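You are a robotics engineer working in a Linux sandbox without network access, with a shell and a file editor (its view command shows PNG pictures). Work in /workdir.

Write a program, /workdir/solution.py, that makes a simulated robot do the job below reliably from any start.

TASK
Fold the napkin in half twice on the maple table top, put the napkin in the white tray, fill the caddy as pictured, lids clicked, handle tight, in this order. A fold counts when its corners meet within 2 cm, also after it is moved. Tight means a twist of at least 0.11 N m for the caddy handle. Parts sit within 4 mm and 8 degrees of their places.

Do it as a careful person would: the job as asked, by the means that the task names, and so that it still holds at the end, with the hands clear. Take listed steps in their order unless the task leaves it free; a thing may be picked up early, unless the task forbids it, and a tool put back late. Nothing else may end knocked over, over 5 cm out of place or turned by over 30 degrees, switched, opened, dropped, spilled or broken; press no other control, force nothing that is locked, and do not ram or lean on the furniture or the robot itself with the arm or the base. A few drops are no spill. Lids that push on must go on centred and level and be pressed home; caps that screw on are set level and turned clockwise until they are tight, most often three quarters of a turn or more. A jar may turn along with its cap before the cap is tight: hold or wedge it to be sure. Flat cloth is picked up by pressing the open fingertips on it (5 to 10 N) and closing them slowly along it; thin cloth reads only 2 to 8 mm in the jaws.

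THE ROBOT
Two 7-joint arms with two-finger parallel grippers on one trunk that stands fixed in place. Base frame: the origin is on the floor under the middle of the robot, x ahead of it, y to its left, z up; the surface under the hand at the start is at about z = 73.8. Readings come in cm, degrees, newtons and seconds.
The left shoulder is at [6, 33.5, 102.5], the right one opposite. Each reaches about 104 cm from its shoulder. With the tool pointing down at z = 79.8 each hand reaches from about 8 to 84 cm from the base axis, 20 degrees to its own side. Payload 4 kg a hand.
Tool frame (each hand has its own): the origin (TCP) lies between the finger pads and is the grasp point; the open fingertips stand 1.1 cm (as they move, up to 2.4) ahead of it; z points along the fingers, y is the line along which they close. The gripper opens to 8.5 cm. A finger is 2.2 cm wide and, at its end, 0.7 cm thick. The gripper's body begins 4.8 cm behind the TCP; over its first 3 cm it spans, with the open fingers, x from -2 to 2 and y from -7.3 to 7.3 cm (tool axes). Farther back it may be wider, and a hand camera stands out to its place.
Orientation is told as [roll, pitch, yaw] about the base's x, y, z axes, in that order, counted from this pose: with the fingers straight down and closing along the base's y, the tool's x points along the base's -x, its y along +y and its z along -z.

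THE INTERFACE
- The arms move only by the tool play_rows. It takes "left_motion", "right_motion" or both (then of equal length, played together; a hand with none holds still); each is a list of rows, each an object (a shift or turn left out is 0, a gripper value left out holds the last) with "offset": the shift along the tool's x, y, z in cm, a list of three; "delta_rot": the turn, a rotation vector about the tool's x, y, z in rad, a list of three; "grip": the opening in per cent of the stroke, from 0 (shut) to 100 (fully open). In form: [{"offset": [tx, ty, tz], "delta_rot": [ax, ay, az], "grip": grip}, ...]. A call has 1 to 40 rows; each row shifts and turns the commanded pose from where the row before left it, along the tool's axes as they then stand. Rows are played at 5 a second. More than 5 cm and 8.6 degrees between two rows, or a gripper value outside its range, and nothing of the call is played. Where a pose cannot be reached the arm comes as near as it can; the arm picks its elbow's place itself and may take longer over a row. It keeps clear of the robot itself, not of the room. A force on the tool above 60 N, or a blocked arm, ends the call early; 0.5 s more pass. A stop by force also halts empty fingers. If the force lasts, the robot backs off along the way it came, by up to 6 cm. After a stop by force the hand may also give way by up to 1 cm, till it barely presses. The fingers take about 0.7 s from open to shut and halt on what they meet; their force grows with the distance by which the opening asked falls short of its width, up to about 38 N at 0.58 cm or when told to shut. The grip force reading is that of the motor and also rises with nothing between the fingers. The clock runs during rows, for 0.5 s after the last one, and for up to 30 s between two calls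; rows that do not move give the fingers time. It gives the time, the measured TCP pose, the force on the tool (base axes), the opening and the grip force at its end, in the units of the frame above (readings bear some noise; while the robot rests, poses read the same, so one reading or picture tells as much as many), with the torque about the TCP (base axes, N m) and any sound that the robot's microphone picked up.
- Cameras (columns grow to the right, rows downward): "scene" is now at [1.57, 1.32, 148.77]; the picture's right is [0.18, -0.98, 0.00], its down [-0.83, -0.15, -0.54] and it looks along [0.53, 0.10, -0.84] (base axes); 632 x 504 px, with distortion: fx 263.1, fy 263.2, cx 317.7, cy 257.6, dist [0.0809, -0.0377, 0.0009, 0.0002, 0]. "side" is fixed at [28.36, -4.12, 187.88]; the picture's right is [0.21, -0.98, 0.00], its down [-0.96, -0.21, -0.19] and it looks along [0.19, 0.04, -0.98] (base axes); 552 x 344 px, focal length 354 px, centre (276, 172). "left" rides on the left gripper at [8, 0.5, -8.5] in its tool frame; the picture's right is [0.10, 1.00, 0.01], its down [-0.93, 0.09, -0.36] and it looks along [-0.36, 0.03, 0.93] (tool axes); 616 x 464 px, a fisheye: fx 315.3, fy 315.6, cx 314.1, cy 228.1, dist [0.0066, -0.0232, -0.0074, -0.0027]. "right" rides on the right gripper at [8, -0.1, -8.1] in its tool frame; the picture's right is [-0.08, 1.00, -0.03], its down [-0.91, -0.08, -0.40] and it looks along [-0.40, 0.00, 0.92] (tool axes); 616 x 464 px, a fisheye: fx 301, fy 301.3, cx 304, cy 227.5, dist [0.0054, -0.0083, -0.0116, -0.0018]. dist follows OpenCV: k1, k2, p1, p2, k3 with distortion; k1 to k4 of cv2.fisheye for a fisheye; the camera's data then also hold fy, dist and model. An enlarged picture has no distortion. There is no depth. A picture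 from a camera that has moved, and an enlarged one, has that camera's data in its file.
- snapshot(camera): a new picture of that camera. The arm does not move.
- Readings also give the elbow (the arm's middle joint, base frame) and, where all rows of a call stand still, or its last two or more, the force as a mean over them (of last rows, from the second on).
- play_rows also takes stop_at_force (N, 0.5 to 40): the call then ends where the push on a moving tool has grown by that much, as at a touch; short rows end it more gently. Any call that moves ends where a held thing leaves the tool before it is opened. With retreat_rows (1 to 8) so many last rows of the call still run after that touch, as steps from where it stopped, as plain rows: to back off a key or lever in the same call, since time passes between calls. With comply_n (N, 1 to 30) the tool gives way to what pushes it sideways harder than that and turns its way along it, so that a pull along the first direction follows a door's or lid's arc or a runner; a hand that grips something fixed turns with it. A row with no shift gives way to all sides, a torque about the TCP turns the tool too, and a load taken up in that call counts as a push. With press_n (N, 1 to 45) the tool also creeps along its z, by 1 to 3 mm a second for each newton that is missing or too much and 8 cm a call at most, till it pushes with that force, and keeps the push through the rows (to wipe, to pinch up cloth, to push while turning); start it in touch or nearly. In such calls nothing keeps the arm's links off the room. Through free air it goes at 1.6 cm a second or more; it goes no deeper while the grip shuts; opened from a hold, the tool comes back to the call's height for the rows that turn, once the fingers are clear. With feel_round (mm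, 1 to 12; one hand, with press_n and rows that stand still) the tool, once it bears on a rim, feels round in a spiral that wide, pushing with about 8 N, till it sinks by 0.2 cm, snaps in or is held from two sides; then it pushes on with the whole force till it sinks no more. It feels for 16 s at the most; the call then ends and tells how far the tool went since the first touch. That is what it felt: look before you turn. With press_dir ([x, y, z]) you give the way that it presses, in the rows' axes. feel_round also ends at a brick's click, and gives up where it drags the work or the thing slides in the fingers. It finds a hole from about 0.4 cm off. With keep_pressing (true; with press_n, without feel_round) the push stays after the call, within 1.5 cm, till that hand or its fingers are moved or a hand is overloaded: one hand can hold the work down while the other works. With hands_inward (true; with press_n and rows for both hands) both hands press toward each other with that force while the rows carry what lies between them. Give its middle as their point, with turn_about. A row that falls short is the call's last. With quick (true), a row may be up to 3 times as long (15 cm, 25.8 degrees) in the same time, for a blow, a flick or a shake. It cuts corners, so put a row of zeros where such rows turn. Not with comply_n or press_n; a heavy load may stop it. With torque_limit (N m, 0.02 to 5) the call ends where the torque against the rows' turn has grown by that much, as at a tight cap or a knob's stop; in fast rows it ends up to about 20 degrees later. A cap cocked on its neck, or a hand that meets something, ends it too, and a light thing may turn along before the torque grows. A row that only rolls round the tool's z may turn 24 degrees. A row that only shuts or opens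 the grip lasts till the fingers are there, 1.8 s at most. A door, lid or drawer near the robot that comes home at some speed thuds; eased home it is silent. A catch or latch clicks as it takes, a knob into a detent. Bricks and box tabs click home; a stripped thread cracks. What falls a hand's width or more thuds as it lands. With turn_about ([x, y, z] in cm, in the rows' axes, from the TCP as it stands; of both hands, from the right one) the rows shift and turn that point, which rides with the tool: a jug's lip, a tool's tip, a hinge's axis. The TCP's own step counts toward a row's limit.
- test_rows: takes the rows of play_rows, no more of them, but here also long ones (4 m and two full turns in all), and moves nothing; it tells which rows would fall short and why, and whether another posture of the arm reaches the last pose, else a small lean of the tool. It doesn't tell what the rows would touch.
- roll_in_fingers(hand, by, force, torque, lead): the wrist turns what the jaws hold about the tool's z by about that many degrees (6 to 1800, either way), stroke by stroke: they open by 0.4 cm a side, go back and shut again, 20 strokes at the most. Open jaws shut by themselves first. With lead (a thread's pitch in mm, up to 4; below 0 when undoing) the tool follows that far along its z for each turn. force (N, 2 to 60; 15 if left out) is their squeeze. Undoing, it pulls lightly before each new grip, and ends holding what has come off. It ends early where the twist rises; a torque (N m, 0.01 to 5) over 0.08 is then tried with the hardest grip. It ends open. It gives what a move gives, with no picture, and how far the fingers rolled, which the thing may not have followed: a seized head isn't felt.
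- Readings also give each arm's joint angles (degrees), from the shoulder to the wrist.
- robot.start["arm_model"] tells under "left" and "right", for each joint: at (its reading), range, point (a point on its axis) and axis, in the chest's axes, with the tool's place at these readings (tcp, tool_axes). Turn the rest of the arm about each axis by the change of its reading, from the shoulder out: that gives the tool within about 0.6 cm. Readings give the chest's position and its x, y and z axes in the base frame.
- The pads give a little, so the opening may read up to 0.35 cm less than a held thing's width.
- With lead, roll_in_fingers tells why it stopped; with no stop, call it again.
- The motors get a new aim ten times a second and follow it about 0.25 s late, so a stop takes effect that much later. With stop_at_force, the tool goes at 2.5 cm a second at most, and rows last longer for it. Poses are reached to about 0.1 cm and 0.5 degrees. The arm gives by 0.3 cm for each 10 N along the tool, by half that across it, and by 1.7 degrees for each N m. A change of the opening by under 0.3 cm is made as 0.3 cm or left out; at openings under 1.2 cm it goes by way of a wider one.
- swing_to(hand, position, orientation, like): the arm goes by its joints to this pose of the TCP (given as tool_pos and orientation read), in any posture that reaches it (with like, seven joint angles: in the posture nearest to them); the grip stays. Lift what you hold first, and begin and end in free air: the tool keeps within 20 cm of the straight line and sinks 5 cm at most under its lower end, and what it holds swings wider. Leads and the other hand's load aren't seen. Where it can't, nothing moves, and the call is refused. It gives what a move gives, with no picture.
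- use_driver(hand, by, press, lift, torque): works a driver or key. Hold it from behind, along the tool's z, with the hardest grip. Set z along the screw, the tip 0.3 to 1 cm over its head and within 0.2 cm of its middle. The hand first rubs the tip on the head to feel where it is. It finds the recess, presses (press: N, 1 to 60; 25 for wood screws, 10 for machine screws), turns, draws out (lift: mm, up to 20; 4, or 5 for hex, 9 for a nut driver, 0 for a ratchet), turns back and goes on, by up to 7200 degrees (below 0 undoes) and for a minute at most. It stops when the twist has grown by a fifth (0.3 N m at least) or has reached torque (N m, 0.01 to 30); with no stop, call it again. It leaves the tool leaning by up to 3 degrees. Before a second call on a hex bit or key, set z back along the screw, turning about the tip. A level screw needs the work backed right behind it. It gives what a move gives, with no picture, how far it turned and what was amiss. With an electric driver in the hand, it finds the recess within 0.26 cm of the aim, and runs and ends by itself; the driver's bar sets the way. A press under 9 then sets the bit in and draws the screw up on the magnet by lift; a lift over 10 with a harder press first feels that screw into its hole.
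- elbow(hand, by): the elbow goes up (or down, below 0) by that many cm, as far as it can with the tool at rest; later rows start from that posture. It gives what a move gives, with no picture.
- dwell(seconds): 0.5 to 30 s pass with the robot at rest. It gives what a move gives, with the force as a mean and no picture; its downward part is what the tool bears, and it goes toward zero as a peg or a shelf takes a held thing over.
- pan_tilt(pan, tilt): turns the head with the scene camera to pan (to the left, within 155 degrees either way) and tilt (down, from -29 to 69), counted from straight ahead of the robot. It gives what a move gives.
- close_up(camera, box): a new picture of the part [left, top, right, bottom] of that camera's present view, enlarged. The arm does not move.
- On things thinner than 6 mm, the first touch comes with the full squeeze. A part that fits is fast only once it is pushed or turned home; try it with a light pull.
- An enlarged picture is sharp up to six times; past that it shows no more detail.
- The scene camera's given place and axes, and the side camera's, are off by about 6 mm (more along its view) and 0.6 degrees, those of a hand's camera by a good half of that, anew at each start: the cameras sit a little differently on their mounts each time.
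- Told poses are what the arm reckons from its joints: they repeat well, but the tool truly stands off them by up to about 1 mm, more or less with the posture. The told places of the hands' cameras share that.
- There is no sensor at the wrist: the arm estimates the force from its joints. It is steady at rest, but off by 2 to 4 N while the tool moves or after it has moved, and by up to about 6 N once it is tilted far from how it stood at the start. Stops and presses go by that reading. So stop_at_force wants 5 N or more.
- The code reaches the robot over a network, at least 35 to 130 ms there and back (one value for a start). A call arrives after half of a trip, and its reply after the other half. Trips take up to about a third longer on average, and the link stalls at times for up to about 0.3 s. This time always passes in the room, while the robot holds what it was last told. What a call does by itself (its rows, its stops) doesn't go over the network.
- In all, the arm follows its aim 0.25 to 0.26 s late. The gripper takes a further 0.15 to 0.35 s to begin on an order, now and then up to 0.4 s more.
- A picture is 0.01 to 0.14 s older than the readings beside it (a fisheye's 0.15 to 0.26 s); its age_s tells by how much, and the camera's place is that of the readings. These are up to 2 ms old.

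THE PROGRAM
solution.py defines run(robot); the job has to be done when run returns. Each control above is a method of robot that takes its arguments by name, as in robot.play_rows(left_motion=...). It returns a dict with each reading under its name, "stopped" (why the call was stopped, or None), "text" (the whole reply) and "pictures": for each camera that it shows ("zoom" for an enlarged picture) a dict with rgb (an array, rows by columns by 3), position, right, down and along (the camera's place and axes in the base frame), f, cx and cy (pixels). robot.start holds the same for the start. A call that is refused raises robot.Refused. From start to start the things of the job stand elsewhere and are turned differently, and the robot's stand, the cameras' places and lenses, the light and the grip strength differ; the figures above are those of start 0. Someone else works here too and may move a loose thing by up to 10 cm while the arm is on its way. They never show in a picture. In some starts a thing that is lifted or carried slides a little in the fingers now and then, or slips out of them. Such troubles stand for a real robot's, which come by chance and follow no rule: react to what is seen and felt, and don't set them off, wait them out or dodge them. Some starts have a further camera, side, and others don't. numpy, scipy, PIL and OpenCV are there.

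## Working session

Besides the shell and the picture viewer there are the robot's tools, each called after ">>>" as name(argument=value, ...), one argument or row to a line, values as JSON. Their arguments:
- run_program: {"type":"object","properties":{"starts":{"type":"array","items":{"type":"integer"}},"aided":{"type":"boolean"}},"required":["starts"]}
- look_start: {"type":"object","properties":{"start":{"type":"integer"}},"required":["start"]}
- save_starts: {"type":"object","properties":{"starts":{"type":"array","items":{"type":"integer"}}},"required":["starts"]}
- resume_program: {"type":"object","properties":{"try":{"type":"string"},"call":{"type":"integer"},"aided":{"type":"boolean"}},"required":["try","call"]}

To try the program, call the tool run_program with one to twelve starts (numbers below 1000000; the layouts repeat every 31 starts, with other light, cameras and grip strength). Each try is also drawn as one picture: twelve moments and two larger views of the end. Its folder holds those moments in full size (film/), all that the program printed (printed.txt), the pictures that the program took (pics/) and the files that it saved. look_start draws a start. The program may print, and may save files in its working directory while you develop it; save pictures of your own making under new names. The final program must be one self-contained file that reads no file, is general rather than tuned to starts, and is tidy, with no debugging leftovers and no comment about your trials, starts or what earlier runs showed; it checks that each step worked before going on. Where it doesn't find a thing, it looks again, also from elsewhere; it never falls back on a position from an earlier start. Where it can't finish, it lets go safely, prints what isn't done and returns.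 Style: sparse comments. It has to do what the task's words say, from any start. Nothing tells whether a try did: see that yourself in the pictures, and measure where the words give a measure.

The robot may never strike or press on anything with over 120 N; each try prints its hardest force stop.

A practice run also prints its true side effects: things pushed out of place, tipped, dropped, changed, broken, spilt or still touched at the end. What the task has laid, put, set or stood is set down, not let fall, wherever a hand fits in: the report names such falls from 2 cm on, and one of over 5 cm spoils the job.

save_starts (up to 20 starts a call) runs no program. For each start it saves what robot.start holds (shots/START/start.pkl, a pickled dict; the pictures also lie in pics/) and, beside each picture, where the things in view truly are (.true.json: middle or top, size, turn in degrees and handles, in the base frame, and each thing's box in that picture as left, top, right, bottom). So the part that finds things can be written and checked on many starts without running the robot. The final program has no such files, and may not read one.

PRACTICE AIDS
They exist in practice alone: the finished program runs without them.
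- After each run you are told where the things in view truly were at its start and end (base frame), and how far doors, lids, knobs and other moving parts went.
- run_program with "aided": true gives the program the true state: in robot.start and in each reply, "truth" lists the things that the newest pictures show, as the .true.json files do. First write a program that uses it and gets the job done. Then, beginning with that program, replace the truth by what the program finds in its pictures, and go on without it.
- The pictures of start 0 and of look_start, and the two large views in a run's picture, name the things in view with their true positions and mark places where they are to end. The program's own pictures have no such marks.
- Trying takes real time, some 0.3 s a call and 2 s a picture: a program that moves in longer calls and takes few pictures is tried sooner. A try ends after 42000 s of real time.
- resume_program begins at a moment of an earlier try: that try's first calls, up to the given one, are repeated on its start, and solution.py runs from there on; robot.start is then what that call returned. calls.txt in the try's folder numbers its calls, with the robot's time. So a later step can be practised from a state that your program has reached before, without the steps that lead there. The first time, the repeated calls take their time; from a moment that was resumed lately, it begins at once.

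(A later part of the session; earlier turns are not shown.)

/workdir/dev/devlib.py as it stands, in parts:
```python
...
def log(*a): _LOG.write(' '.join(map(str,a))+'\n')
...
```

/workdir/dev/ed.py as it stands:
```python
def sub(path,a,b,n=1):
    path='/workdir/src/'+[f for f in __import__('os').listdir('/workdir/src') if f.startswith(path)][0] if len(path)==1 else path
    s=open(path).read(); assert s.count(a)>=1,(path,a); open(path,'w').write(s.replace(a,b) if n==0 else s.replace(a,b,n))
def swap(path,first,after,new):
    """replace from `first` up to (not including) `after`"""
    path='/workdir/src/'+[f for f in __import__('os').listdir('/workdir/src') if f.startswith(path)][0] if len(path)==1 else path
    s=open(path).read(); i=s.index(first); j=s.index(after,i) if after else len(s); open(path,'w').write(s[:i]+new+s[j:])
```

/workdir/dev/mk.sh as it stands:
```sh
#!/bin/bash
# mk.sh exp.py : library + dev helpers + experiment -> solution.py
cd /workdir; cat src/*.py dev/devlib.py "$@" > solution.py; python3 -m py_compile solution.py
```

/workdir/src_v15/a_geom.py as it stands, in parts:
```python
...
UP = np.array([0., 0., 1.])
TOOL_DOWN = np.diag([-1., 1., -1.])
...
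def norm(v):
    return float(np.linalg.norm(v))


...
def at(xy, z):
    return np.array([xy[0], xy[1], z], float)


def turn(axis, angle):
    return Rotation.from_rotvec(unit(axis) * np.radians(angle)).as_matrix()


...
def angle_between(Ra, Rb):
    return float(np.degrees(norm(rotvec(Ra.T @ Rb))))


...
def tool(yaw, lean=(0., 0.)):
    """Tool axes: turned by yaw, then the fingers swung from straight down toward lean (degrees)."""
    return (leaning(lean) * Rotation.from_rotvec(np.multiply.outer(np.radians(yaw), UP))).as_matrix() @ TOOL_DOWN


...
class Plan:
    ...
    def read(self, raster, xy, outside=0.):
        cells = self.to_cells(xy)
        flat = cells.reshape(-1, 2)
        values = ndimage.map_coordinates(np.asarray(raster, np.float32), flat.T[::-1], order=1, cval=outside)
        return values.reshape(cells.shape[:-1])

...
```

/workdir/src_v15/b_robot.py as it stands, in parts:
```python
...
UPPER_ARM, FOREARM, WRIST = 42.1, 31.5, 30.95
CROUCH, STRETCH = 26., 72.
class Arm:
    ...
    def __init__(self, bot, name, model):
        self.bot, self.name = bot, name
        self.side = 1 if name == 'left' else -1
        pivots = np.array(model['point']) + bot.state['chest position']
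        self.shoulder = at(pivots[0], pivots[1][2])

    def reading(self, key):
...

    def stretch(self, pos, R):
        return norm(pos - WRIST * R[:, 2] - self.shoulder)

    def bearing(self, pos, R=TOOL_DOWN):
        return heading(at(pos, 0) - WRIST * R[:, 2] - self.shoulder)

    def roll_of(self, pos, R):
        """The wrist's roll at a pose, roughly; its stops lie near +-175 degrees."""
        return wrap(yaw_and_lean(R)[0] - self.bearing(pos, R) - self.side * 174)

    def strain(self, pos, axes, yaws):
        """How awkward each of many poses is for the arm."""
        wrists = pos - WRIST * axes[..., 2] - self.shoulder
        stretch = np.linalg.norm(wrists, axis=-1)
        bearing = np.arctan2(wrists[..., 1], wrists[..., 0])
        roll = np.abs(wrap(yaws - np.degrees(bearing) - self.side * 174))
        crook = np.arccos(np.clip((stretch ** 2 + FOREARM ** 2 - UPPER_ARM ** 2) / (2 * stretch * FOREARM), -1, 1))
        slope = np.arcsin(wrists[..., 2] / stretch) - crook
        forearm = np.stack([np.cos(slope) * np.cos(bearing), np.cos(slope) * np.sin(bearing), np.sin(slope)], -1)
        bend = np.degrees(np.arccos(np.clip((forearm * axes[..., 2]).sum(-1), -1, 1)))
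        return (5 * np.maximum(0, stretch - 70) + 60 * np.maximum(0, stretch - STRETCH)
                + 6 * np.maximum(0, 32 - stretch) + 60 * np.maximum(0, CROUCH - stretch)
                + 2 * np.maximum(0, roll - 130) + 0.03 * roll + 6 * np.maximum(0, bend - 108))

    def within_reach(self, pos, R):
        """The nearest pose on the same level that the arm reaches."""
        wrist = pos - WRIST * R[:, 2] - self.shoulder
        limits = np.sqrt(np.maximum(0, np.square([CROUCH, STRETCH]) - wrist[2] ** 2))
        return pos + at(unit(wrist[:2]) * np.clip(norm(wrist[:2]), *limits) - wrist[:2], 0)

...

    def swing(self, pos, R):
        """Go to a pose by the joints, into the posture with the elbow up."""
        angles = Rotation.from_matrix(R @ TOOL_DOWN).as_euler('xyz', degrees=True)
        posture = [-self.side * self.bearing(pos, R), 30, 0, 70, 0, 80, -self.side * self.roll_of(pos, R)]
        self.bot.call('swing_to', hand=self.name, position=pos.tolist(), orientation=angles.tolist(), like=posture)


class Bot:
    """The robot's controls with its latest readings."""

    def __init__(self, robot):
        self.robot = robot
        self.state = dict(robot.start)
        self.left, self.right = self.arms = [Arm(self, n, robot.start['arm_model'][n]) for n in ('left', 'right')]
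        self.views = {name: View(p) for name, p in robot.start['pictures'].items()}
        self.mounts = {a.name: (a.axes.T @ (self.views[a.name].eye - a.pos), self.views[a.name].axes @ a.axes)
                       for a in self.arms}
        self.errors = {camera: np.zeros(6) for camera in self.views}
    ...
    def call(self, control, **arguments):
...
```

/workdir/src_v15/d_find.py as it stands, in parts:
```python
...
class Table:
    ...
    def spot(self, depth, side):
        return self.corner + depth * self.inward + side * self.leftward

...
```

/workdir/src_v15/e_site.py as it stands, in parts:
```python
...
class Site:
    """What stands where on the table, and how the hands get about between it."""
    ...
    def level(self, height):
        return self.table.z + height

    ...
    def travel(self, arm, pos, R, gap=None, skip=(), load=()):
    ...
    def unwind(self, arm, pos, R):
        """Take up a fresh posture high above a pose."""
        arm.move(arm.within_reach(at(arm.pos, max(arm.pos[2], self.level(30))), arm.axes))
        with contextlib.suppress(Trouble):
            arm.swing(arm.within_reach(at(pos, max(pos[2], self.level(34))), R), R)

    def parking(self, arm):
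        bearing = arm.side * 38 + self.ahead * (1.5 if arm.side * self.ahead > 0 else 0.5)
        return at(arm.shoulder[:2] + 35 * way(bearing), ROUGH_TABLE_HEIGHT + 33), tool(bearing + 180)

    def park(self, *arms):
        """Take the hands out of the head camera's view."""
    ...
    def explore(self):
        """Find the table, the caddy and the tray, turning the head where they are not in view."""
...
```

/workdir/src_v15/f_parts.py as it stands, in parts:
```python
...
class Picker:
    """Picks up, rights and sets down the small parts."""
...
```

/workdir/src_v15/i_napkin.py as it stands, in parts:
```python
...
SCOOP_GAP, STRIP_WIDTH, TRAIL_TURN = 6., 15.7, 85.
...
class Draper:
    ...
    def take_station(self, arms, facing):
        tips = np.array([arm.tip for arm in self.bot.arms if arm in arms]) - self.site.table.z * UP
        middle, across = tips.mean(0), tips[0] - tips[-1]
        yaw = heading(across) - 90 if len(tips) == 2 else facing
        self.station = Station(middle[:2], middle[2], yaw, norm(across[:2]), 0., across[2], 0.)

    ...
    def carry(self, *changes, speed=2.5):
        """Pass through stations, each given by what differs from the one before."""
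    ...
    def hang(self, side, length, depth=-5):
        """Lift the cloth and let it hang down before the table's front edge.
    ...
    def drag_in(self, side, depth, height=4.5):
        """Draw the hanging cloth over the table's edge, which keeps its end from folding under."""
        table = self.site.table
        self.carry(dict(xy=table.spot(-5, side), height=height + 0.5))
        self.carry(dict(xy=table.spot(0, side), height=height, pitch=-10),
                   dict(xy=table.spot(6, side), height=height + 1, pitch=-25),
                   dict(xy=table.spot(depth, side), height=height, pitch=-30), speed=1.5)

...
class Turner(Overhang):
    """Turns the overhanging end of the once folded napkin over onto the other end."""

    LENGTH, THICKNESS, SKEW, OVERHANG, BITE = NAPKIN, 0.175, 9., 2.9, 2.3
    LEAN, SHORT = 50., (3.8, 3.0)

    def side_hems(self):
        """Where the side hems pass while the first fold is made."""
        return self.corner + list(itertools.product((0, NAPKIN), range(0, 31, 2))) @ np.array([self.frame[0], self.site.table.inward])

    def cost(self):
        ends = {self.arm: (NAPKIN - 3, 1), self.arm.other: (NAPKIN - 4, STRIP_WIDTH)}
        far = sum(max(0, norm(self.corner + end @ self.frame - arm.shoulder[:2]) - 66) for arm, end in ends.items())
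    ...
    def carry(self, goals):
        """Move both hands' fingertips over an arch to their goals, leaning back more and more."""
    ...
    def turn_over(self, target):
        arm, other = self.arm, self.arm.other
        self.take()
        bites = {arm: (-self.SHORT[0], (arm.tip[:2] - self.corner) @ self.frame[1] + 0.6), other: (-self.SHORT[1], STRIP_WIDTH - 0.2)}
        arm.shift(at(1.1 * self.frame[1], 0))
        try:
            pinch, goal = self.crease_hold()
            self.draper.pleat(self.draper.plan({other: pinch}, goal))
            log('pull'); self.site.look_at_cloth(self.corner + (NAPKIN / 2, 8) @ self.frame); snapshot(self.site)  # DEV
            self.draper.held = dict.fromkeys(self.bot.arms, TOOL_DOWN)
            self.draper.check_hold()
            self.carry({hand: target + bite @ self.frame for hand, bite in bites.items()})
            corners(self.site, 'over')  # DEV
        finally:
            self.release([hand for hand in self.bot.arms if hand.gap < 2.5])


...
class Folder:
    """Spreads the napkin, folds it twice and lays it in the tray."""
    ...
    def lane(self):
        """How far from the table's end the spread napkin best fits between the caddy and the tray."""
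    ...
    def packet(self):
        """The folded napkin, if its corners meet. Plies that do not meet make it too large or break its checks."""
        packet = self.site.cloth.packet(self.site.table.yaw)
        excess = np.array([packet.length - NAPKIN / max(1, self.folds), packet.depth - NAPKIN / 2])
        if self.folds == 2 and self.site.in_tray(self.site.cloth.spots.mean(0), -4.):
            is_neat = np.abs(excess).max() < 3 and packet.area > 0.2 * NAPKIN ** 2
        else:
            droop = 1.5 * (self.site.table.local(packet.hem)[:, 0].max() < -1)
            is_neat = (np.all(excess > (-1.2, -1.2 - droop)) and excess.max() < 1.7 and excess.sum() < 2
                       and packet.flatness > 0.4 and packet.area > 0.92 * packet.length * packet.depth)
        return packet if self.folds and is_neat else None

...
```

```bash
cd /workdir && cat dev/f3.py; grep -v '^  #' runs/139_start3/log.txt | grep -v inhand | sed -n '/opened/,$p' | cut -c1-190 | head -40; cat src/h_cloth.py | sed -n '1,145p'
```

```text
# error budget of fold 2
exec(open('dev/vw.py').read()); import re,os,sys
C=lambda l:np.array([[float(v) for v in m] for m in re.findall(r'(-?[\d.]+),(-?[\d.]+),(-?[\d.]+)',l)])
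rows=[]
print('run     bite  acr | tip   acr  h lean | sum  drag over after gain | across pred after | in-out len')
for d in sorted(glob.glob('runs/*_start*')):
    if int(d[5:8])<int(sys.argv[1]) or not os.path.exists(d+'/log.txt'): continue
    L=open(d+'/log.txt').read().split('\n')
    for i,l in enumerate(L):
        if not l.startswith('  over') or not any(x.startswith('pull') for x in L[:i]): continue
        tk=next(x for x in L[i::-1] if x.startswith('  taken')); tip0,*c0=C(tk); c0=np.array(c0)
        nap=next(x for x in L[i::-1] if x.startswith('NAP ')); mid=C(nap); over=C(l); post=C(next(x for x in L[i:] if x.startswith('NAP ')))
        pk=next(x for x in L[i:] if x.startswith('packet')).split(']]')[1]
        if len(post)<4: continue
        tb=Table.__new__(Table); tb.__dict__.update(pickle.load(open(f'{d}/state_{nap.split()[1]}.pkl','rb'))['table'])
        h='L' if float(tk.split(' g ')[1].split()[0])<1 else 'R'
        m=re.search(h+r' (\[.*?\]) (\[.*?\])',next(x for x in L[i::-1] if 'play_rows' in x)); R=Rotation.from_euler('xyz',eval(m[2]),degrees=True).as_matrix()@TOOL_DOWN
        tip=np.array(eval(m[1]))+2.35*R[:,2]; z=tip[2]-tb.z; tip=tb.local(tip)
        mv=np.linalg.norm(c0-tip0,axis=1)<8; u=(mid[~mv].mean(0)-mid[mv].mean(0))[:2]; u/=norm(u); v=np.array([u[1],-u[0]]); v*=np.sign(v[0])
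        b=c0[mv].mean(0)-tip0; bite=np.hypot(b[:2]@u,b[2]); base=mid[~mv].mean(0)[:2]
        off=lambda c:(c[mv].mean(0)-c[~mv].mean(0))[:2]
        lean=yaw_and_lean(R)[1]@np.array([tb.inward,tb.leftward]).T
        drag=post[~mv].mean(0)[:2]-base; s=(tip-base)@u+bite
        print(d[5:].replace('_start','/').ljust(7),'%4.1f %4.1f |%4.1f %4.1f %3.1f %3d |%4.1f %4.1f %4.1f %4.1f %4.1f |%4.1f %4.1f |%4.1f'%(bite,-b[:2]@v,(tip-base)@u,(tip-base)@v,z,lean@u,s,drag@u,off(over)@u,off(post)@u,off(post)@u+drag@u-s,(tip-base+b[:2])@v,off(post)@v,np.ptp(post[mv,:2]@u)),pk[:16])
  opened -0.2,61.7,-4.8 -0.6,29.9,-4.7 -1.2,29.7,-4.4 -1.4,61.6,-4.6 g 3.96 4.0 call 176
slide right 3
NAP 12 call 187 0.5 1.4,61.4,0.1 -2.6,30.7,-2.5 -2.6,30.7,-2.4 1.7,61.3,0.4 near [0.4 0.1 0.1 0.4] spread 31.0
packet [[1.6, 61.7], [-3.5, 30.1]] [ 32.03  16.29 524.88   0.9 ]
slide left 3
NAP 13 call 195 0.51 2.2,61.3,0.1 -2.6,30.6,-2.1 -2.5,30.6,-2.0 2.4,61.2,0.4 near [0.4 0.1 0.1 0.4] spread 31.1
packet [[2.2, 61.7], [-3.4, 30.0]] [ 32.19  16.33 527.87   0.89]
slide right 3
NAP 14 call 203 0.51 2.2,61.4,0.1 -2.6,30.6,-1.3 -2.5,30.5,-1.1 2.5,61.3,0.5 near [0.5 0.2 0.2 0.5] spread 31.3
packet [[2.3, 61.8], [-3.0, 30.1]] [ 32.2   16.44 530.05   0.9 ]
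  beneath 2.2,61.4,0.1 -2.6,30.9,0.8 -2.7,30.6,1.0 2.5,61.3,0.5 g 5.95 6.01 call 210
  taken -1.7,32.5,0.4: 2.2,61.4,0.1 -2.8,30.8,1.4 -2.7,30.4,1.6 2.5,61.3,0.4 g 5.95 0.23 call 212
pull
NAP 15 call 219 0.48 2.5,61.0,0.1 -1.7,30.4,2.0 -1.5,29.9,2.2 2.8,60.7,0.4 near [0.5 0.6 0.6 0.5] spread 31.4
arc 27 [[-31.0, -13.0], [-39.0, 16.0]]
  over 3.0,61.2,0.1 2.0,59.2,2.8 2.8,59.2,3.0 3.2,61.1,0.4 g 0.2 0.2 call 221
NAP 16 call 230 0.25 2.7,61.1,0.1 3.9,61.5,1.6 3.9,61.8,0.5 2.8,61.0,0.4 near [0.3 1.1 1.1 0.3] spread 1.9
packet [[2.7, 62.0], [0.5, 46.1]] [ 16.12  16.94 269.3    0.7 ]
place Tower left 38 140
slide left 1
NAP 17 call 238 0.26 -2.9,36.9,-0.5 -2.3,37.8,1.3 -2.3,38.2,0.3 -2.7,36.9,0.1 near [0.6 1.1 1.1 0.6] spread 2.1
packet [[-3.4, 37.6], [3.9, 22.5]] [ 16.81  16.58 273.24   0.82]
place Tower left 38 141
  beneath -2.4,36.6,1.4 -1.8,37.5,2.5 -1.5,38.0,2.4 -2.4,36.7,1.6 g 6.01 4.49 call 245
  taken -1.5,35.0,0.7: -2.3,36.5,2.1 -2.2,37.5,3.1 -1.8,38.0,3.2 -2.4,36.8,2.4 g 0.36 4.49 call 247
track 113 0 [[-2.0, 35.0], [5.0, 62.0], [25.0, 79.0]] [ -66. -130.]
NAP 18 call 277 0.26 28.0,78.5,0.5 28.7,77.9,0.7 29.1,76.9,0.6 28.0,78.4,0.7 near [0.2 0.9 1.  0.2] spread 1.9
packet [[14.8, 83.7], [9.7, 67.1]] [ 17.43  15.27 244.66   0.7 ]
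NAPKIN DONE 555.7


NAPKIN, CHECK, HEM = 32., 1.165, 0.855

Corner = collections.namedtuple('Corner', 'xy yaw score plain')
Packet = collections.namedtuple('Packet', 'hem yaw length depth area flatness')
Border = collections.namedtuple('Border', 'xy yaw plainness')


def standard(values):
    values = values - values.mean(-1, keepdims=True)
    return values / (np.linalg.norm(values, axis=-1, keepdims=True) + 1e-9)


def checkedness(blue, window):
    """How well the samples in a window show stripes along both of its axes, from 0 to about 1."""
    waves = [np.abs(standard(blue) @ np.exp(1j * np.pi * part(window) / CHECK)) for part in (np.real, np.imag)]
    return 2 * np.min(waves, 0) / np.sqrt(len(window))


class Cloth(Photo):
    """The checked napkin as a picture shows it."""

    def __init__(self, site, view, middle, half):
        self.table = table = site.table
        self.eye = view.eye
        self.view = view  # DEV
        super().__init__(view, middle, half, site.level(0.2), 0.15)
        self.blue = -self.tint.real - self.tint.imag
        open_top = table.in_view(view, self.xy, table.z, 5) & ~self.covered(view, table.z, site.posts(['napkin', 'tray']))
        open_top &= self.rgb.max(2) > 25
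        checks = open_top & (self.blue > 0.2) & (hue_gap(self.tint, 'blue') < 35)
        checks = self.reshaped(self.reshaped(checks, cv2.MORPH_OPEN, 0.15), cv2.MORPH_CLOSE, 1.1)
        near = ndimage.distance_transform_edt(~self.largest(checks)) * self.cell
        bare = ~self.covered(view, table.z, site.posts(['napkin'])) & ~site.in_tray(self.xy, 0.)
        bare &= (table.local(self.xy)[..., 0] > -0.3) | (self.rgb.max(2) > 0.75 * np.median(self.rgb.max(2)[near < 1]))
        pale = table.woodiness(self.tint) < 0.5
        self.mask = self.largest(self.reshaped(open_top & pale & (near <= 1.9 * bare), cv2.MORPH_OPEN, 0.3))
        self.spots = self.xy[self.mask]
        self.area = len(self.spots) * self.cell ** 2

    def reshaped(self, mask, operation, radius):
        return cv2.morphologyEx(mask.astype(np.uint8), operation, self.disc(radius)) > 0

    @staticmethod
    def largest(mask):
        labels, count = ndimage.label(mask)
        return labels == 1 + np.argmax(np.bincount(labels.ravel(), minlength=2)[1:])

    def covered(self, view, z, posts):
        """The cells that these posts hide."""
        mask = np.zeros((self.n, self.n), np.uint8)
        for *xy, radius, top in posts:
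            ends = self.to_cells([xy, view.eye[:2] + (xy - view.eye[:2]) * (view.eye[2] - z) / (view.eye[2] - z - top)])
            cv2.line(mask, *np.round(ends).astype(int).tolist(), 1, int(2 * radius / self.cell) + 2)
        return mask > 0

    def pick(self, raster, places):
        cells = (places - complex(*self.origin)) / self.cell + (0.5 + 0.5j)
        return raster[cells.imag.astype(int).clip(0, self.n - 1), cells.real.astype(int).clip(0, self.n - 1)]

    def likely_corners(self):
        """Places that look like the napkin's own corners. Their edges run along yaw and yaw + 90 degrees."""
        steps = HEM + (np.arange(-2, 9) + 0.5) * CHECK / 3
        patch = np.add.outer(steps, 1j * steps).ravel()
        patch = patch[np.abs(patch) < 4.3]
        around = np.r_[steps - 0.5j, 1j * steps - 0.5]
        first, second = ((-1) ** ((part(patch) - HEM) // CHECK) for part in (np.real, np.imag))
        patterns = standard(np.array([first + second, first - second]))
        share = self.mean(self.mask, 2.5)
        rim = self.reshaped(self.mask, cv2.MORPH_DILATE, 0.7) & (share > 0.14) & (share < 0.33)
        places, yaws = self.xy[rim] @ [1, 1j], np.arange(0, 360, 4)
        scores = np.zeros((self.n, self.n))
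        kinds = np.zeros((self.n, self.n), int)
        trials = []
        for spin in np.exp(1j * np.radians(yaws)):
            inner, outer = (np.add.outer(places, offsets * spin) for offsets in (patch, around))
            shape = self.pick(self.mask, inner).mean(1) ** 2 * (1 - self.pick(self.mask, outer).mean(1))
            trials += list(np.abs(patterns @ standard(self.pick(self.blue, inner)).T) * shape)
        scores[rim], kinds[rim] = np.max(trials, 0), np.argmax(trials, 0)
        return [Corner(xy, yaws[kinds[cell] // 2], score, kinds[cell] % 2 == 0)
                for xy, cell, score in self.peaks(scores, 0.55, 6, 3.) if self.table.local(xy)[0] > -2.5]

    @property
    def corners(self):
        """The corners that lie flat and free."""
        return [corner for corner in self.likely_corners if corner.score > 0.7]

    def near_corners(self):
        """The two corners of a whole hem that lies stretched out nearest to the robot, or none."""
        def is_hem(a, b):
            length, course = norm(a.xy - b.xy), heading(b.xy - a.xy)
            askew = max(abs(wrap(course - a.yaw)), abs(wrap(course + 90 - b.yaw)))
            if NAPKIN - 0.9 < length < NAPKIN + 1.5 and askew < 12:
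                return a.score + b.score > 1.35
            return a.plain != b.plain and 22 < length < NAPKIN + 1.5 and askew < 30 and min(a.score, b.score) > 0.7

        pairs = [pair for pair in itertools.permutations(self.likely_corners, 2) if is_hem(*pair)]
        return min(pairs, key=lambda pair: self.table.local(pair[0].xy + pair[1].xy)[0], default=())

    def footprint(self):
        """The spots that are cloth even if the heap stands up and hides the table behind it."""
        sight = self.spots - self.eye[:2]
        return self.spots[self.read(self.mask, self.spots + 2.2 * sight / (self.eye[2] - self.table.z)) > 0.5]

    def border(self):
        """Points a centimetre apart, anticlockwise round the cloth, and how plainly each lies on a flat, straight hem."""
        line = max(cv2.findContours(self.mask.astype(np.uint8), cv2.RETR_EXTERNAL, cv2.CHAIN_APPROX_NONE)[0], key=len)
        line = ndimage.gaussian_filter1d(self.to_xy(line[::-1, 0]), 2, axis=0, mode='wrap') @ [1, 1j]
        walked = np.cumsum(np.abs(line - np.roll(line, 1)))
        line = np.interp(np.arange(1, walked[-1]), walked, line)
        chords = np.roll(line, -3) - np.roll(line, 3)
        window = np.add.outer(np.arange(-7.5, 8), 1j * np.arange(1, 9)).ravel() * CHECK / 4
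        blue = self.pick(self.blue, line[:, None] + np.outer(chords / np.abs(chords), window))
        plainness = checkedness(blue, window) * np.interp(np.abs(chords), [5.5, 5.85], [0, 1])
        return Border(np.c_[line.real, line.imag], np.degrees(np.angle(chords)), plainness)

    def inner_spots(self):
        depth = ndimage.distance_transform_edt(self.mask) * self.cell
        return self.xy[depth >= min(6., 0.9 * depth.max())]

    def packet(self, facing):
        """The folded cloth as a rectangle that faces about this way. The hem is its near side, from left to right."""
        yaw = facing + wrap(cv2.minAreaRect(self.spots.astype(np.float32))[2] - facing, 90)
        ahead, aside = (self.spots @ way(yaw + np.array([0, 90]))).T
        hem = []
        for side in (1, -1):
            near = ahead[side * aside > (side * aside).max() - 4].min()
            hem.append(spun((near, side * (side * aside[ahead < near + 4]).max()), yaw))
        depths = [np.ptp(ahead[np.abs(aside - middle) < 1]) for middle in np.percentile(aside, [15, 30, 50, 70, 85])]
        return Packet(np.array(hem), heading(hem[0] - hem[1]) - 90, norm(hem[0] - hem[1]), np.median(depths), self.area,
                      max(self.regularity(self.spots.mean(0), yaw + tweak) for tweak in range(-8, 9, 2)))

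    def regularity(self, middle, yaw):
        """How evenly the checks run on round about a place."""
        window = np.add.outer(np.arange(-15, 15), 1j * np.arange(-15, 15)).ravel() * CHECK / 3
        return checkedness(self.pick(self.blue, complex(*middle) + window * complex(*way(yaw))), window)

    def posts(self):
        """The heap as upright cylinders, highest in its middle."""
        depth = (ndimage.distance_transform_edt(self.mask) * self.cell)[::8, ::8]
        keep = (depth > 0.5) & ((depth < 2) | (np.indices(depth.shape) % 2 == 0).all(0))
        return [(*xy, min(d, 2.), min(1 + d, 4.5)) for xy, d in zip(self.xy[::8, ::8][keep], depth[keep])]
```

```bash
cd /workdir && cat dev/ed.py && cat src/a_geom.py | sed -n 1,100p && cat dev/t5.py dev/t3.py
```

```text
def sub(path,a,b,n=1):
    path='/workdir/src/'+[f for f in __import__('os').listdir('/workdir/src') if f.startswith(path)][0] if len(path)==1 else path
    s=open(path).read(); assert s.count(a)>=1,(path,a); open(path,'w').write(s.replace(a,b) if n==0 else s.replace(a,b,n))
def swap(path,first,after,new):
    """replace from `first` up to (not including) `after`"""
    path='/workdir/src/'+[f for f in __import__('os').listdir('/workdir/src') if f.startswith(path)][0] if len(path)==1 else path
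    s=open(path).read(); i=s.index(first); j=s.index(after,i) if after else len(s); open(path,'w').write(s[:i]+new+s[j:])
"""Fold the napkin twice, lay it in the tray, then assemble the sprinkle caddy."""
import collections
import contextlib
import copy
import functools
import itertools
import re

import cv2
import numpy as np
from scipy import ndimage, optimize
from scipy.spatial.transform import Rotation

UP = np.array([0., 0., 1.])
TOOL_DOWN = np.diag([-1., 1., -1.])


class Trouble(Exception):
    """A step did not work out."""


def norm(v):
    return float(np.linalg.norm(v))


def unit(v):
    return np.asarray(v, float) / max(norm(v), 1e-9)


def wrap(angle, period=360.):
    return (angle + period / 2) % period - period / 2


def heading(v):
    return float(np.degrees(np.arctan2(v[1], v[0])))


def way(angle):
    return np.array([np.cos(np.radians(angle)), np.sin(np.radians(angle))])


def spun(offset, yaw):
    return offset[0] * way(yaw) + offset[1] * way(yaw + 90)


def perp(v):
    return np.array([-v[1], v[0]])


def at(xy, z):
    return np.array([xy[0], xy[1], z], float)


def turn(axis, angle):
    return Rotation.from_rotvec(unit(axis) * np.radians(angle)).as_matrix()


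def rotvec(R):
    return Rotation.from_matrix(R).as_rotvec()


def angle_between(Ra, Rb):
    return float(np.degrees(norm(rotvec(Ra.T @ Rb))))


def leaning(lean):
    return Rotation.from_rotvec(np.radians(lean) @ [[0, -1, 0], [1, 0, 0]])


def tool(yaw, lean=(0., 0.)):
    """Tool axes: turned by yaw, then the fingers swung from straight down toward lean (degrees)."""
    return (leaning(lean) * Rotation.from_rotvec(np.multiply.outer(np.radians(yaw), UP))).as_matrix() @ TOOL_DOWN


def yaw_and_lean(R):
    aside = np.linalg.norm(R[..., :2, 2], axis=-1, keepdims=True) + 1e-12
    lean = R[..., :2, 2] / aside * np.degrees(np.arctan2(aside, -R[..., 2:, 2]))
    x, y, _ = leaning(-lean).apply(-R[..., 0]).T
    return np.degrees(np.arctan2(y, x)), lean


def tip_reach(gap):
    """How far the fingertips stand ahead of the TCP at this opening."""
    return float(np.interp(gap, [0, 2.1, 3.2, 4.2, 5.3, 6.4, 8.5], [2.35, 2.34, 2.28, 2.18, 1.98, 1.71, 1.05]))


class View:
    """A picture with its camera model."""

    def __init__(self, picture):
        self.rgb = np.ascontiguousarray(picture['rgb'])
        self.eye = np.array(picture['position'], float)
        u, _, vt = np.linalg.svd(np.array([picture['right'], picture['down'], picture['along']], float))
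        self.axes = u @ vt
        self.focal = np.array([picture['f'], picture.get('fy', picture['f'])], float)
        self.centre = np.array([picture['cx'], picture['cy']], float) - 0.5
        self.model = picture.get('model')
        self.dist = picture.get('dist')
        self.size = np.array(self.rgb.shape[1::-1])
        self.white = self.wood = 0j
@guarded
def run(bot):
    P['cap']=650
    site=Site(bot)
    site.explore(); site.feel_table(); site.calibrate(); check(site); snapshot(site)
    p=Picker(site); F=Folder(p); log('lane',F.lane())
    try: F.fold_away(); log('NAPKIN DONE',SPY.now)
    except Trouble as t: log('NAPKIN FAILED',t)
@guarded
def run(bot):
    P['cap']=800
    site=Site(bot)
    site.explore(); site.feel_table(); site.calibrate(); check(site); snapshot(site)
    p=Picker(site); F=Folder(p); log('lane',F.lane())
    try: F.fold_away(); log('NAPKIN DONE',SPY.now)
    except Trouble as t: log('NAPKIN FAILED',t); return
    keep(bot.zoom('scene',at(site.tray.xy,site.table.z),17))
    try: Assembly(p).build()
    finally: verdict(site); keep(bot.zoom('scene',at(site.caddy.xy,site.table.z+3),12))
```

```bash
cd /workdir && python3 - <<'E'
exec(open('dev/ed.py').read())
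sub('i',"@ self.frame[1] + 0.6), other: (-self.SHORT[1], STRIP_WIDTH - 0.2)}","@ self.frame[1] + 0.25), other: (-self.SHORT[1], STRIP_WIDTH - 0.6)}")
sub('i',"50., (3.8, 3.0)","50., (4.0, 3.2)")
sub('i',"excess.sum() < 2\n","excess.sum() < 1.2 + 0.8 * self.folds\n")
sub('b',"""        pivots = np.array(model['point']) + bot.state['chest position']
        self.shoulder = at(pivots[0], pivots[1][2])
""","""        self.model, self.chest = model, np.array(bot.state['chest position'])
        self.shoulder = self.chest + at(model['point'][0], model['point'][1][2])
""")
sub('b',"""    def stretch(self, pos, R):""",'''    def pose_at(self, joints):
        model = self.model
        pos, R = np.array(model['tcp']), np.transpose(model['tool_axes'])
        for point, axis, change in list(zip(model['point'], model['axis'], joints - model['at']))[::-1]:
            pos, R = point + turn(axis, change) @ (pos - point), turn(axis, change) @ R
        return self.chest + pos, R

    def stretch(self, pos, R):''')
sub('b',"""        return (5 * np.maximum(0, stretch - 70)""","""        elbow_ahead = np.linalg.norm(wrists[..., :2], axis=-1) - FOREARM * np.cos(slope)
        return (5 * np.maximum(0, stretch - 70)""")
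sub('b',"+ 6 * np.maximum(0, 32 - stretch) + 60 * np.maximum(0, CROUCH - stretch)\n","+ 6 * np.maximum(0, 32 - stretch) + 60 * np.maximum(0, CROUCH - stretch) + 7 * np.maximum(0, 3 - elbow_ahead)\n")
swap('b',"    def swing(self, pos, R):","\n\nclass Bot",'''    def swing_to(self, pos, R, posture):
        angles = Rotation.from_matrix(R @ TOOL_DOWN).as_euler('xyz', degrees=True)
        self.bot.call('swing_to', hand=self.name, position=pos.tolist(), orientation=angles.tolist(), like=posture.tolist())

    def swing(self, pos, R):
        """Go to a pose by the joints, into the posture with the elbow up; from a much twisted posture in stages."""
        posture = np.array([-self.side * self.bearing(pos, R), 20, 0, 75, 0, 85, -self.side * self.roll_of(pos, R)])
        try:
            self.swing_to(pos, R, posture)
        except Trouble:
            for joints in np.linspace(self.joints, posture, 5)[1:-1]:
                self.swing_to(*self.pose_at(joints), joints)
            self.swing_to(pos, R, posture)
''')
E
cat > dev/t11.py <<'E'
@guarded
def run(bot):
    global holds_cloth
    holds_cloth=lambda arm:True
    site=Site(bot); site.explore(); F=Folder(Picker(site)); d=F.draper; tb=site.table; lane=F.lane()
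    for a in bot.arms: p,R=a.pose_at(a.joints); log('fk',norm(p-a.pos),angle_between(R,a.axes))
    for yl,yr,span in ((135,-30,32),(90,-135,24),(127,95,31)):
        for a,y in zip(bot.arms,(yl,yr)):
            site.travel(a,a.within_reach(at(tb.spot(8,lane+a.side*span/2),site.level(14)),tool(y+tb.yaw)),tool(y+tb.yaw),0)
        d.take_station(bot.arms,None); d.held={a:turn(UP,-d.station.yaw)@a.axes for a in bot.arms}
        try:
            d.hang(lane,33,8); d.carry(dict(xy=tb.spot(-5,lane))); d.drag_in(lane,25,9)
        except Trouble as t: log('TROUBLE',t)
        site.park(); log('--')
    a=bot.left; p,R=site.parking(a)
    for j in np.linspace(a.joints,[74,-16,99,98,-164,-80,163],5)[1:]: a.swing_to(*a.pose_at(j),j)
    site.unwind(a,p,R)
E
dev/mk.sh dev/t11.py
```

```text
(no output)
```

>>> run_program(
  starts=[22,13],
  aided=true,
)

```text
start 22: the program ran to its end; ended at 133 s after 41 calls; force stops 0; side effects: none; picture: runs/140_start22/film.png
truly, at the start (base frame, cm): napkin middle [53.5, 55.5, 76.2], its own corners [[40.2, 59.1, 75.5], [48.0, 52.6, 74.1], [63.6, 58.4, 74.1], [53.5, 52.3, 79.5]], 19% lying open; maple table top top [30.8, 85.3, 74.0], turned -43.0 degrees; tray top [33.9, 77.5, 74.4], turned -31.0 degrees; sprinkle caddy middle [75.0, 35.0, 75.8], turned 18.0 degrees; pink sprinkle shaker middle [61.9, 29.0, 77.0], turned 169.0 degrees; blue sprinkle shaker middle [63.4, 13.0, 77.0], turned 124.0 degrees; yellow sprinkle shaker middle [66.4, 19.2, 77.0], turned -73.0 degrees; purple sprinkle shaker middle [79.8, 21.7, 77.0], turned 9.0 degrees; pink shaker lid middle [58.0, 21.4, 74.7], turned -133.0 degrees; blue shaker lid middle [89.2, 31.9, 74.7], turned 30.0 degrees; yellow shaker lid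 middle [53.6, 40.4, 74.7], turned 14.0 degrees; purple shaker lid middle [44.7, 37.8, 74.7], turned -176.0 degrees; caddy handle middle [74.0, 13.7, 75.4], turned -34.0 degrees; white tray middle [33.9, 77.5, 75.0], turned -31.0 degrees; caddy leaflet middle [80.7, 64.5, 87.3], turned -50.0 degrees
truly, at the end (base frame, cm): napkin middle [53.5, 55.5, 76.2], its own corners [[40.2, 59.1, 75.5], [48.0, 52.6, 74.1], [63.6, 58.4, 74.1], [53.5, 52.3, 79.5]], 19% lying open; maple table top top [30.8, 85.3, 74.0], turned -43.0 degrees; tray top [33.9, 77.5, 74.4], turned -31.0 degrees; sprinkle caddy middle [75.0, 35.0, 75.8], turned 18.0 degrees; pink sprinkle shaker middle [61.9, 29.0, 77.0], turned 169.0 degrees; blue sprinkle shaker middle [63.4, 13.0, 77.0], turned 124.0 degrees; yellow sprinkle shaker middle [66.4, 19.2, 77.0], turned -73.0 degrees; purple sprinkle shaker middle [79.8, 21.7, 77.0], turned 9.0 degrees; pink shaker lid middle [58.0, 21.4, 74.7], turned -133.0 degrees; blue shaker lid middle [89.2, 31.9, 74.7], turned 30.0 degrees; yellow shaker lid middle [53.6, 40.4, 74.7], turned 14.0 degrees; purple shaker lid middle [44.7, 37.8, 74.7], turned -176.0 degrees; caddy handle middle [74.0, 13.7, 75.4], turned -34.0 degrees; white pack middle [2.9, 75.9, 75.0], turned -94.0 degrees; pink pack middle [0.6, 83.8, 75.0], turned -41.0 degrees; blue pack middle [18.4, 88.6, 75.0], turned -72.0 degrees

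start 13: the program ran to its end; ended at 125 s after 41 calls; force stops 0; side effects: none; picture: runs/140_start13/film.png
truly, at the start (base frame, cm): napkin middle [63.8, -14.0, 75.9], its own corners [[58.7, -1.3, 75.5], [57.7, -9.7, 73.6], [72.3, -22.2, 73.6], [61.8, -13.2, 80.7]], 20% lying open; maple table top top [74.1, 27.7, 73.5], turned -96.0 degrees; tray top [62.7, 20.3, 73.9], turned -118.0 degrees; sprinkle caddy middle [60.3, -31.7, 75.3], turned -85.0 degrees; pink sprinkle shaker middle [41.5, -27.6, 76.5], turned -138.0 degrees; blue sprinkle shaker middle [62.2, -46.5, 76.5], turned 162.0 degrees; yellow sprinkle shaker middle [43.6, -46.0, 76.5], turned 92.0 degrees; purple sprinkle shaker middle [45.1, -32.2, 76.5], turned -55.0 degrees; pink shaker lid middle [34.1, -49.8, 74.2], turned 121.0 degrees; blue shaker lid middle [38.1, -37.0, 74.2], turned -93.0 degrees; yellow shaker lid middle [54.1, -50.8, 74.2], turned -32.0 degrees; purple shaker lid middle [56.9, -43.7, 74.2], turned -7.0 degrees; caddy handle middle [69.2, -40.5, 74.9], turned 52.0 degrees
truly, at the end (base frame, cm): napkin middle [63.8, -14.0, 75.9], its own corners [[58.7, -1.3, 75.5], [57.7, -9.7, 73.6], [72.3, -22.2, 73.6], [61.8, -13.2, 80.7]], 20% lying open; maple table top top [74.1, 27.7, 73.5], turned -96.0 degrees; tray top [62.7, 20.3, 73.9], turned -118.0 degrees; sprinkle caddy middle [60.3, -31.7, 75.3], turned -85.0 degrees; pink sprinkle shaker middle [41.5, -27.6, 76.5], turned -138.0 degrees; blue sprinkle shaker middle [62.2, -46.5, 76.5], turned 162.0 degrees; yellow sprinkle shaker middle [43.6, -46.0, 76.5], turned 92.0 degrees; purple sprinkle shaker middle [45.1, -32.2, 76.5], turned -55.0 degrees; pink shaker lid middle [34.1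, -49.8, 74.2], turned 121.0 degrees; blue shaker lid middle [38.1, -37.0, 74.2], turned -93.0 degrees; yellow shaker lid middle [54.1, -50.8, 74.2], turned -32.0 degrees; purple shaker lid middle [56.9, -43.7, 74.2], turned -7.0 degrees; caddy handle middle [69.2, -40.5, 74.9], turned 52.0 degrees; pink pack middle [54.7, 50.9, 74.6], turned -94.0 degrees; white pack middle [53.8, 42.2, 74.6], turned -99.0 degrees; pink pretzel box left front ear middle [53.7, 65.1, 73.6], turned to -0.0 degrees (shut 90.0, open 0.0)
truly, parts that move: pink pretzel box left front ear turns from 90 (shut) to 0 (open) degrees: -0 at the start, -0 to -0 on the way, -0 at the end
```

```bash
cd /workdir && for r in 140_start22 140_start13; do grep -v -E "snapshot|close_up" runs/$r/log.txt | sed -E 's/ r[0-9.]+ t[0-9.]+//; s/play_rows//; s/([LR]) \[[^]]*\] \[([-0-9]*)[.0-9]*, ([-0-9]*)[^]]*\] F[^j]*/\1 \2,\3 /g; s/, /,/g' | cut -c1-140; done
```

```text
  #1   L -0,-0 j[-93,6,-3,96,0,78,0] R -0,0 j[0,6,23,97,-2,78,3] 
  #2 pan_tilt {'pan': 35.0,'tilt': 53}  
place Turner right 30 66
place Tower left 52 297
fk 0.021920298787502974 0.08467728054020698
fk 0.022979279163270392 0.0883749303541188
  #12   L -0,0 j[-62,15,-30,129,12,39,23] 
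  #13   R -0,0 j[49,69,-27,22,25,91,138] 
  #14   L -0,0 j[-62,15,-30,128,12,39,23] R 1,-3 j[46,63,-27,36,26,81,134] 
  #15   L 5,-7 j[-63,5,-28,92,1,93,24] R 9,-26 j[47,47,-29,35,29,74,143] 
  #16   L 19,-25 j[-63,5,-27,101,-4,106,24] R 2,-7 j[46,45,-30,33,24,98,144] 
  #17   L 16,-21 j[-59,26,-28,130,6,53,15] R -0,-0 j[43,57,-29,56,25,73,138] 
  #18   L 17,-23 j[-51,56,-21,64,12,92,20] R 17,-40 j[49,74,-20,33,37,34,136] 
  #19   L 0,-0 j[-87,6,4,96,-1,78,1] R 0,-0 j[-2,5,21,96,-2,79,2] 
--
  #20   L 0,-0 j[-53,16,-30,127,13,40,58] 
  #21   R 0,-0 j[54,68,-13,22,12,90,33] 
  #22   L 0,-0 j[-53,16,-30,127,13,40,58] R 3,2 j[53,62,-12,36,13,79,30] 
  #23   L 7,-2 j[-58,4,-27,92,0,91,60] R 24,13 j[54,47,-13,32,18,75,44] 
  #24   L 29,-7 j[-57,4,-27,100,-6,105,59] R 7,4 j[54,44,-15,32,14,97,44] 
  #25   L 23,-6 j[-53,24,-28,130,4,51,51] R 0,-0 j[51,56,-15,54,14,72,41] 
  #26   L 29,-8 j[-48,58,-21,62,11,93,58] R 39,20 j[54,73,-7,31,22,34,38] 
  #27   L 0,0 j[-77,6,16,96,-2,78,3] R -0,0 j[-7,6,16,97,-2,77,3] 
--
  #28   L -0,-0 j[-49,14,-16,129,6,38,35] 
  #29   R -0,0 j[54,67,4,22,-3,91,-92] 
  #30   L -0,-0 j[-49,14,-16,128,6,39,35] R -3,0 j[55,61,4,36,-3,79,-92] 
  #31   L 6,-7 j[-50,5,-13,92,0,93,33] R -27,7 j[56,45,4,36,1,71,-82] 
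  #32   L 22,-23 j[-50,4,-13,101,-4,106,33] R -7,2 j[56,42,3,34,-1,96,-82] 
  #33   L 16,-17 j[-49,22,-15,132,1,51,30] R 0,-0 j[55,53,2,56,-2,70,-82] 
  #34   L 21,-21 j[-46,56,-11,63,5,92,33] R -43,10 j[55,72,7,35,0,30,-84] 
  #35   L 0,-0 j[-73,6,20,97,-2,78,3] R -0,0 j[-16,5,5,96,-1,78,1] 
--
  #36 swing_to  L 15,55 j[-52,0,24,97,-42,38,42] 
  #37 swing_to  L 43,83 j[-2,-5,57,97,-73,0,72] 
  #38 swing_to  L -0,58 j[39,-12,79,98,-121,-42,121] 
  #39 swing_to  L -0,-0 j[73,-23,89,98,-156,-83,154] 
  #40   L -0,-0 j[73,-23,89,98,-156,-83,153] 
  #41 swing_to  L 0,-0 j[-86,5,6,95,-1,80,1] 
  #1   L 0,0 j[12,7,51,97,-6,79,8] R 0,-0 j[-29,6,30,97,-3,79,4] 
  #2 pan_tilt {'pan': -11.6,'tilt': 53}  
place Turner left 62 23
place Tower left 48 130
fk 0.021234500918237035 0.0853686510132293
fk 0.06995334254101414 0.08512211783114161
  #12   L -0,-0 j[42,30,14,101,-9,51,27] 
  #13   R 0,-0 j[5,22,-16,116,9,43,118] 
  #14   L -0,-0 j[42,30,14,101,-9,51,27] R 0,-0 j[5,22,-16,116,9,44,118] 
  #15   L -0,0 j[43,18,16,75,-5,88,23] R 0,0 j[1,8,-19,88,2,84,125] 
  #16   L 1,-2 j[51,4,11,91,-2,86,11] R -9,15 j[1,4,-20,95,-6,97,124] 
  #17   L -0,-0 j[50,21,11,122,-6,38,14] R -4,6 j[7,18,-20,130,3,40,116] 
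  #18   L 11,-11 j[25,65,9,35,-12,97,31] R -15,25 j[2,66,-15,41,5,103,133] 
  #19   L 0,0 j[4,5,41,98,-4,78,5] R -0,0 j[-20,6,40,97,-4,79,5] 
--
  #20   L 0,-0 j[37,31,1,98,-1,51,60] 
  #21   R 0,0 j[24,22,2,113,-1,44,18] 
  #22   L 0,5 j[32,30,-2,100,-5,48,66] R -3,3 j[18,22,-1,115,-6,42,25] 
  #23   L -0,4 j[33,19,-1,73,-4,86,62] R -3,3 j[18,7,-1,88,-4,82,21] 
  #24   L -0,4 j[38,4,-6,92,-3,81,52] R -16,-9 j[18,4,-3,94,-12,95,18] 
  #25   L 0,5 j[40,21,-4,122,-4,34,55] R -7,-0 j[22,16,-6,132,-10,36,20] 
  #26   L 16,5 j[22,66,-4,33,-7,95,72] R -25,-17 j[7,66,-1,38,-11,104,31] 
  #27   L 0,0 j[-1,5,35,98,-3,78,4] R -0,0 j[-23,5,36,97,-3,79,4] 
--
  #28   L 0,-0 j[34,30,2,100,-1,50,27] 
  #29   R 0,0 j[23,21,7,116,-4,44,-104] 
  #30   L 0,-0 j[34,30,2,100,-1,51,27] R 0,0 j[23,21,7,116,-4,44,-104] 
  #31   L -0,-0 j[34,18,3,74,-1,88,27] R 0,0 j[24,7,8,88,-1,85,-107] 
  #32   L 0,-0 j[40,3,-2,92,0,84,16] R 18,-1 j[25,4,6,95,-8,98,-110] 
  #33   L 0,-0 j[42,21,-1,122,0,38,16] R 6,-0 j[28,16,3,132,-6,39,-110] 
  #34   L 11,-8 j[22,63,-1,39,-3,92,35] R 30,-2 j[9,66,7,39,-12,106,-94] 
  #35   L 0,0 j[-5,5,30,97,-3,78,4] R 0,0 j[-39,5,18,97,-2,78,2] 
--
  #36 swing_to  L 16,54 j[3,0,36,97,-44,39,44] 
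  #37 swing_to  L 43,82 j[33,-5,64,97,-73,0,73] 
  #38 swing_to  L -0,57 j[56,-13,81,98,-121,-42,121] 
  #39 swing_to  L 0,0 j[73,-23,89,98,-156,-83,154] 
  #40   L 0,0 j[73,-23,89,98,-156,-83,154] 
  #41 swing_to  L 0,0 j[-47,6,-16,94,2,80,-1] 
```

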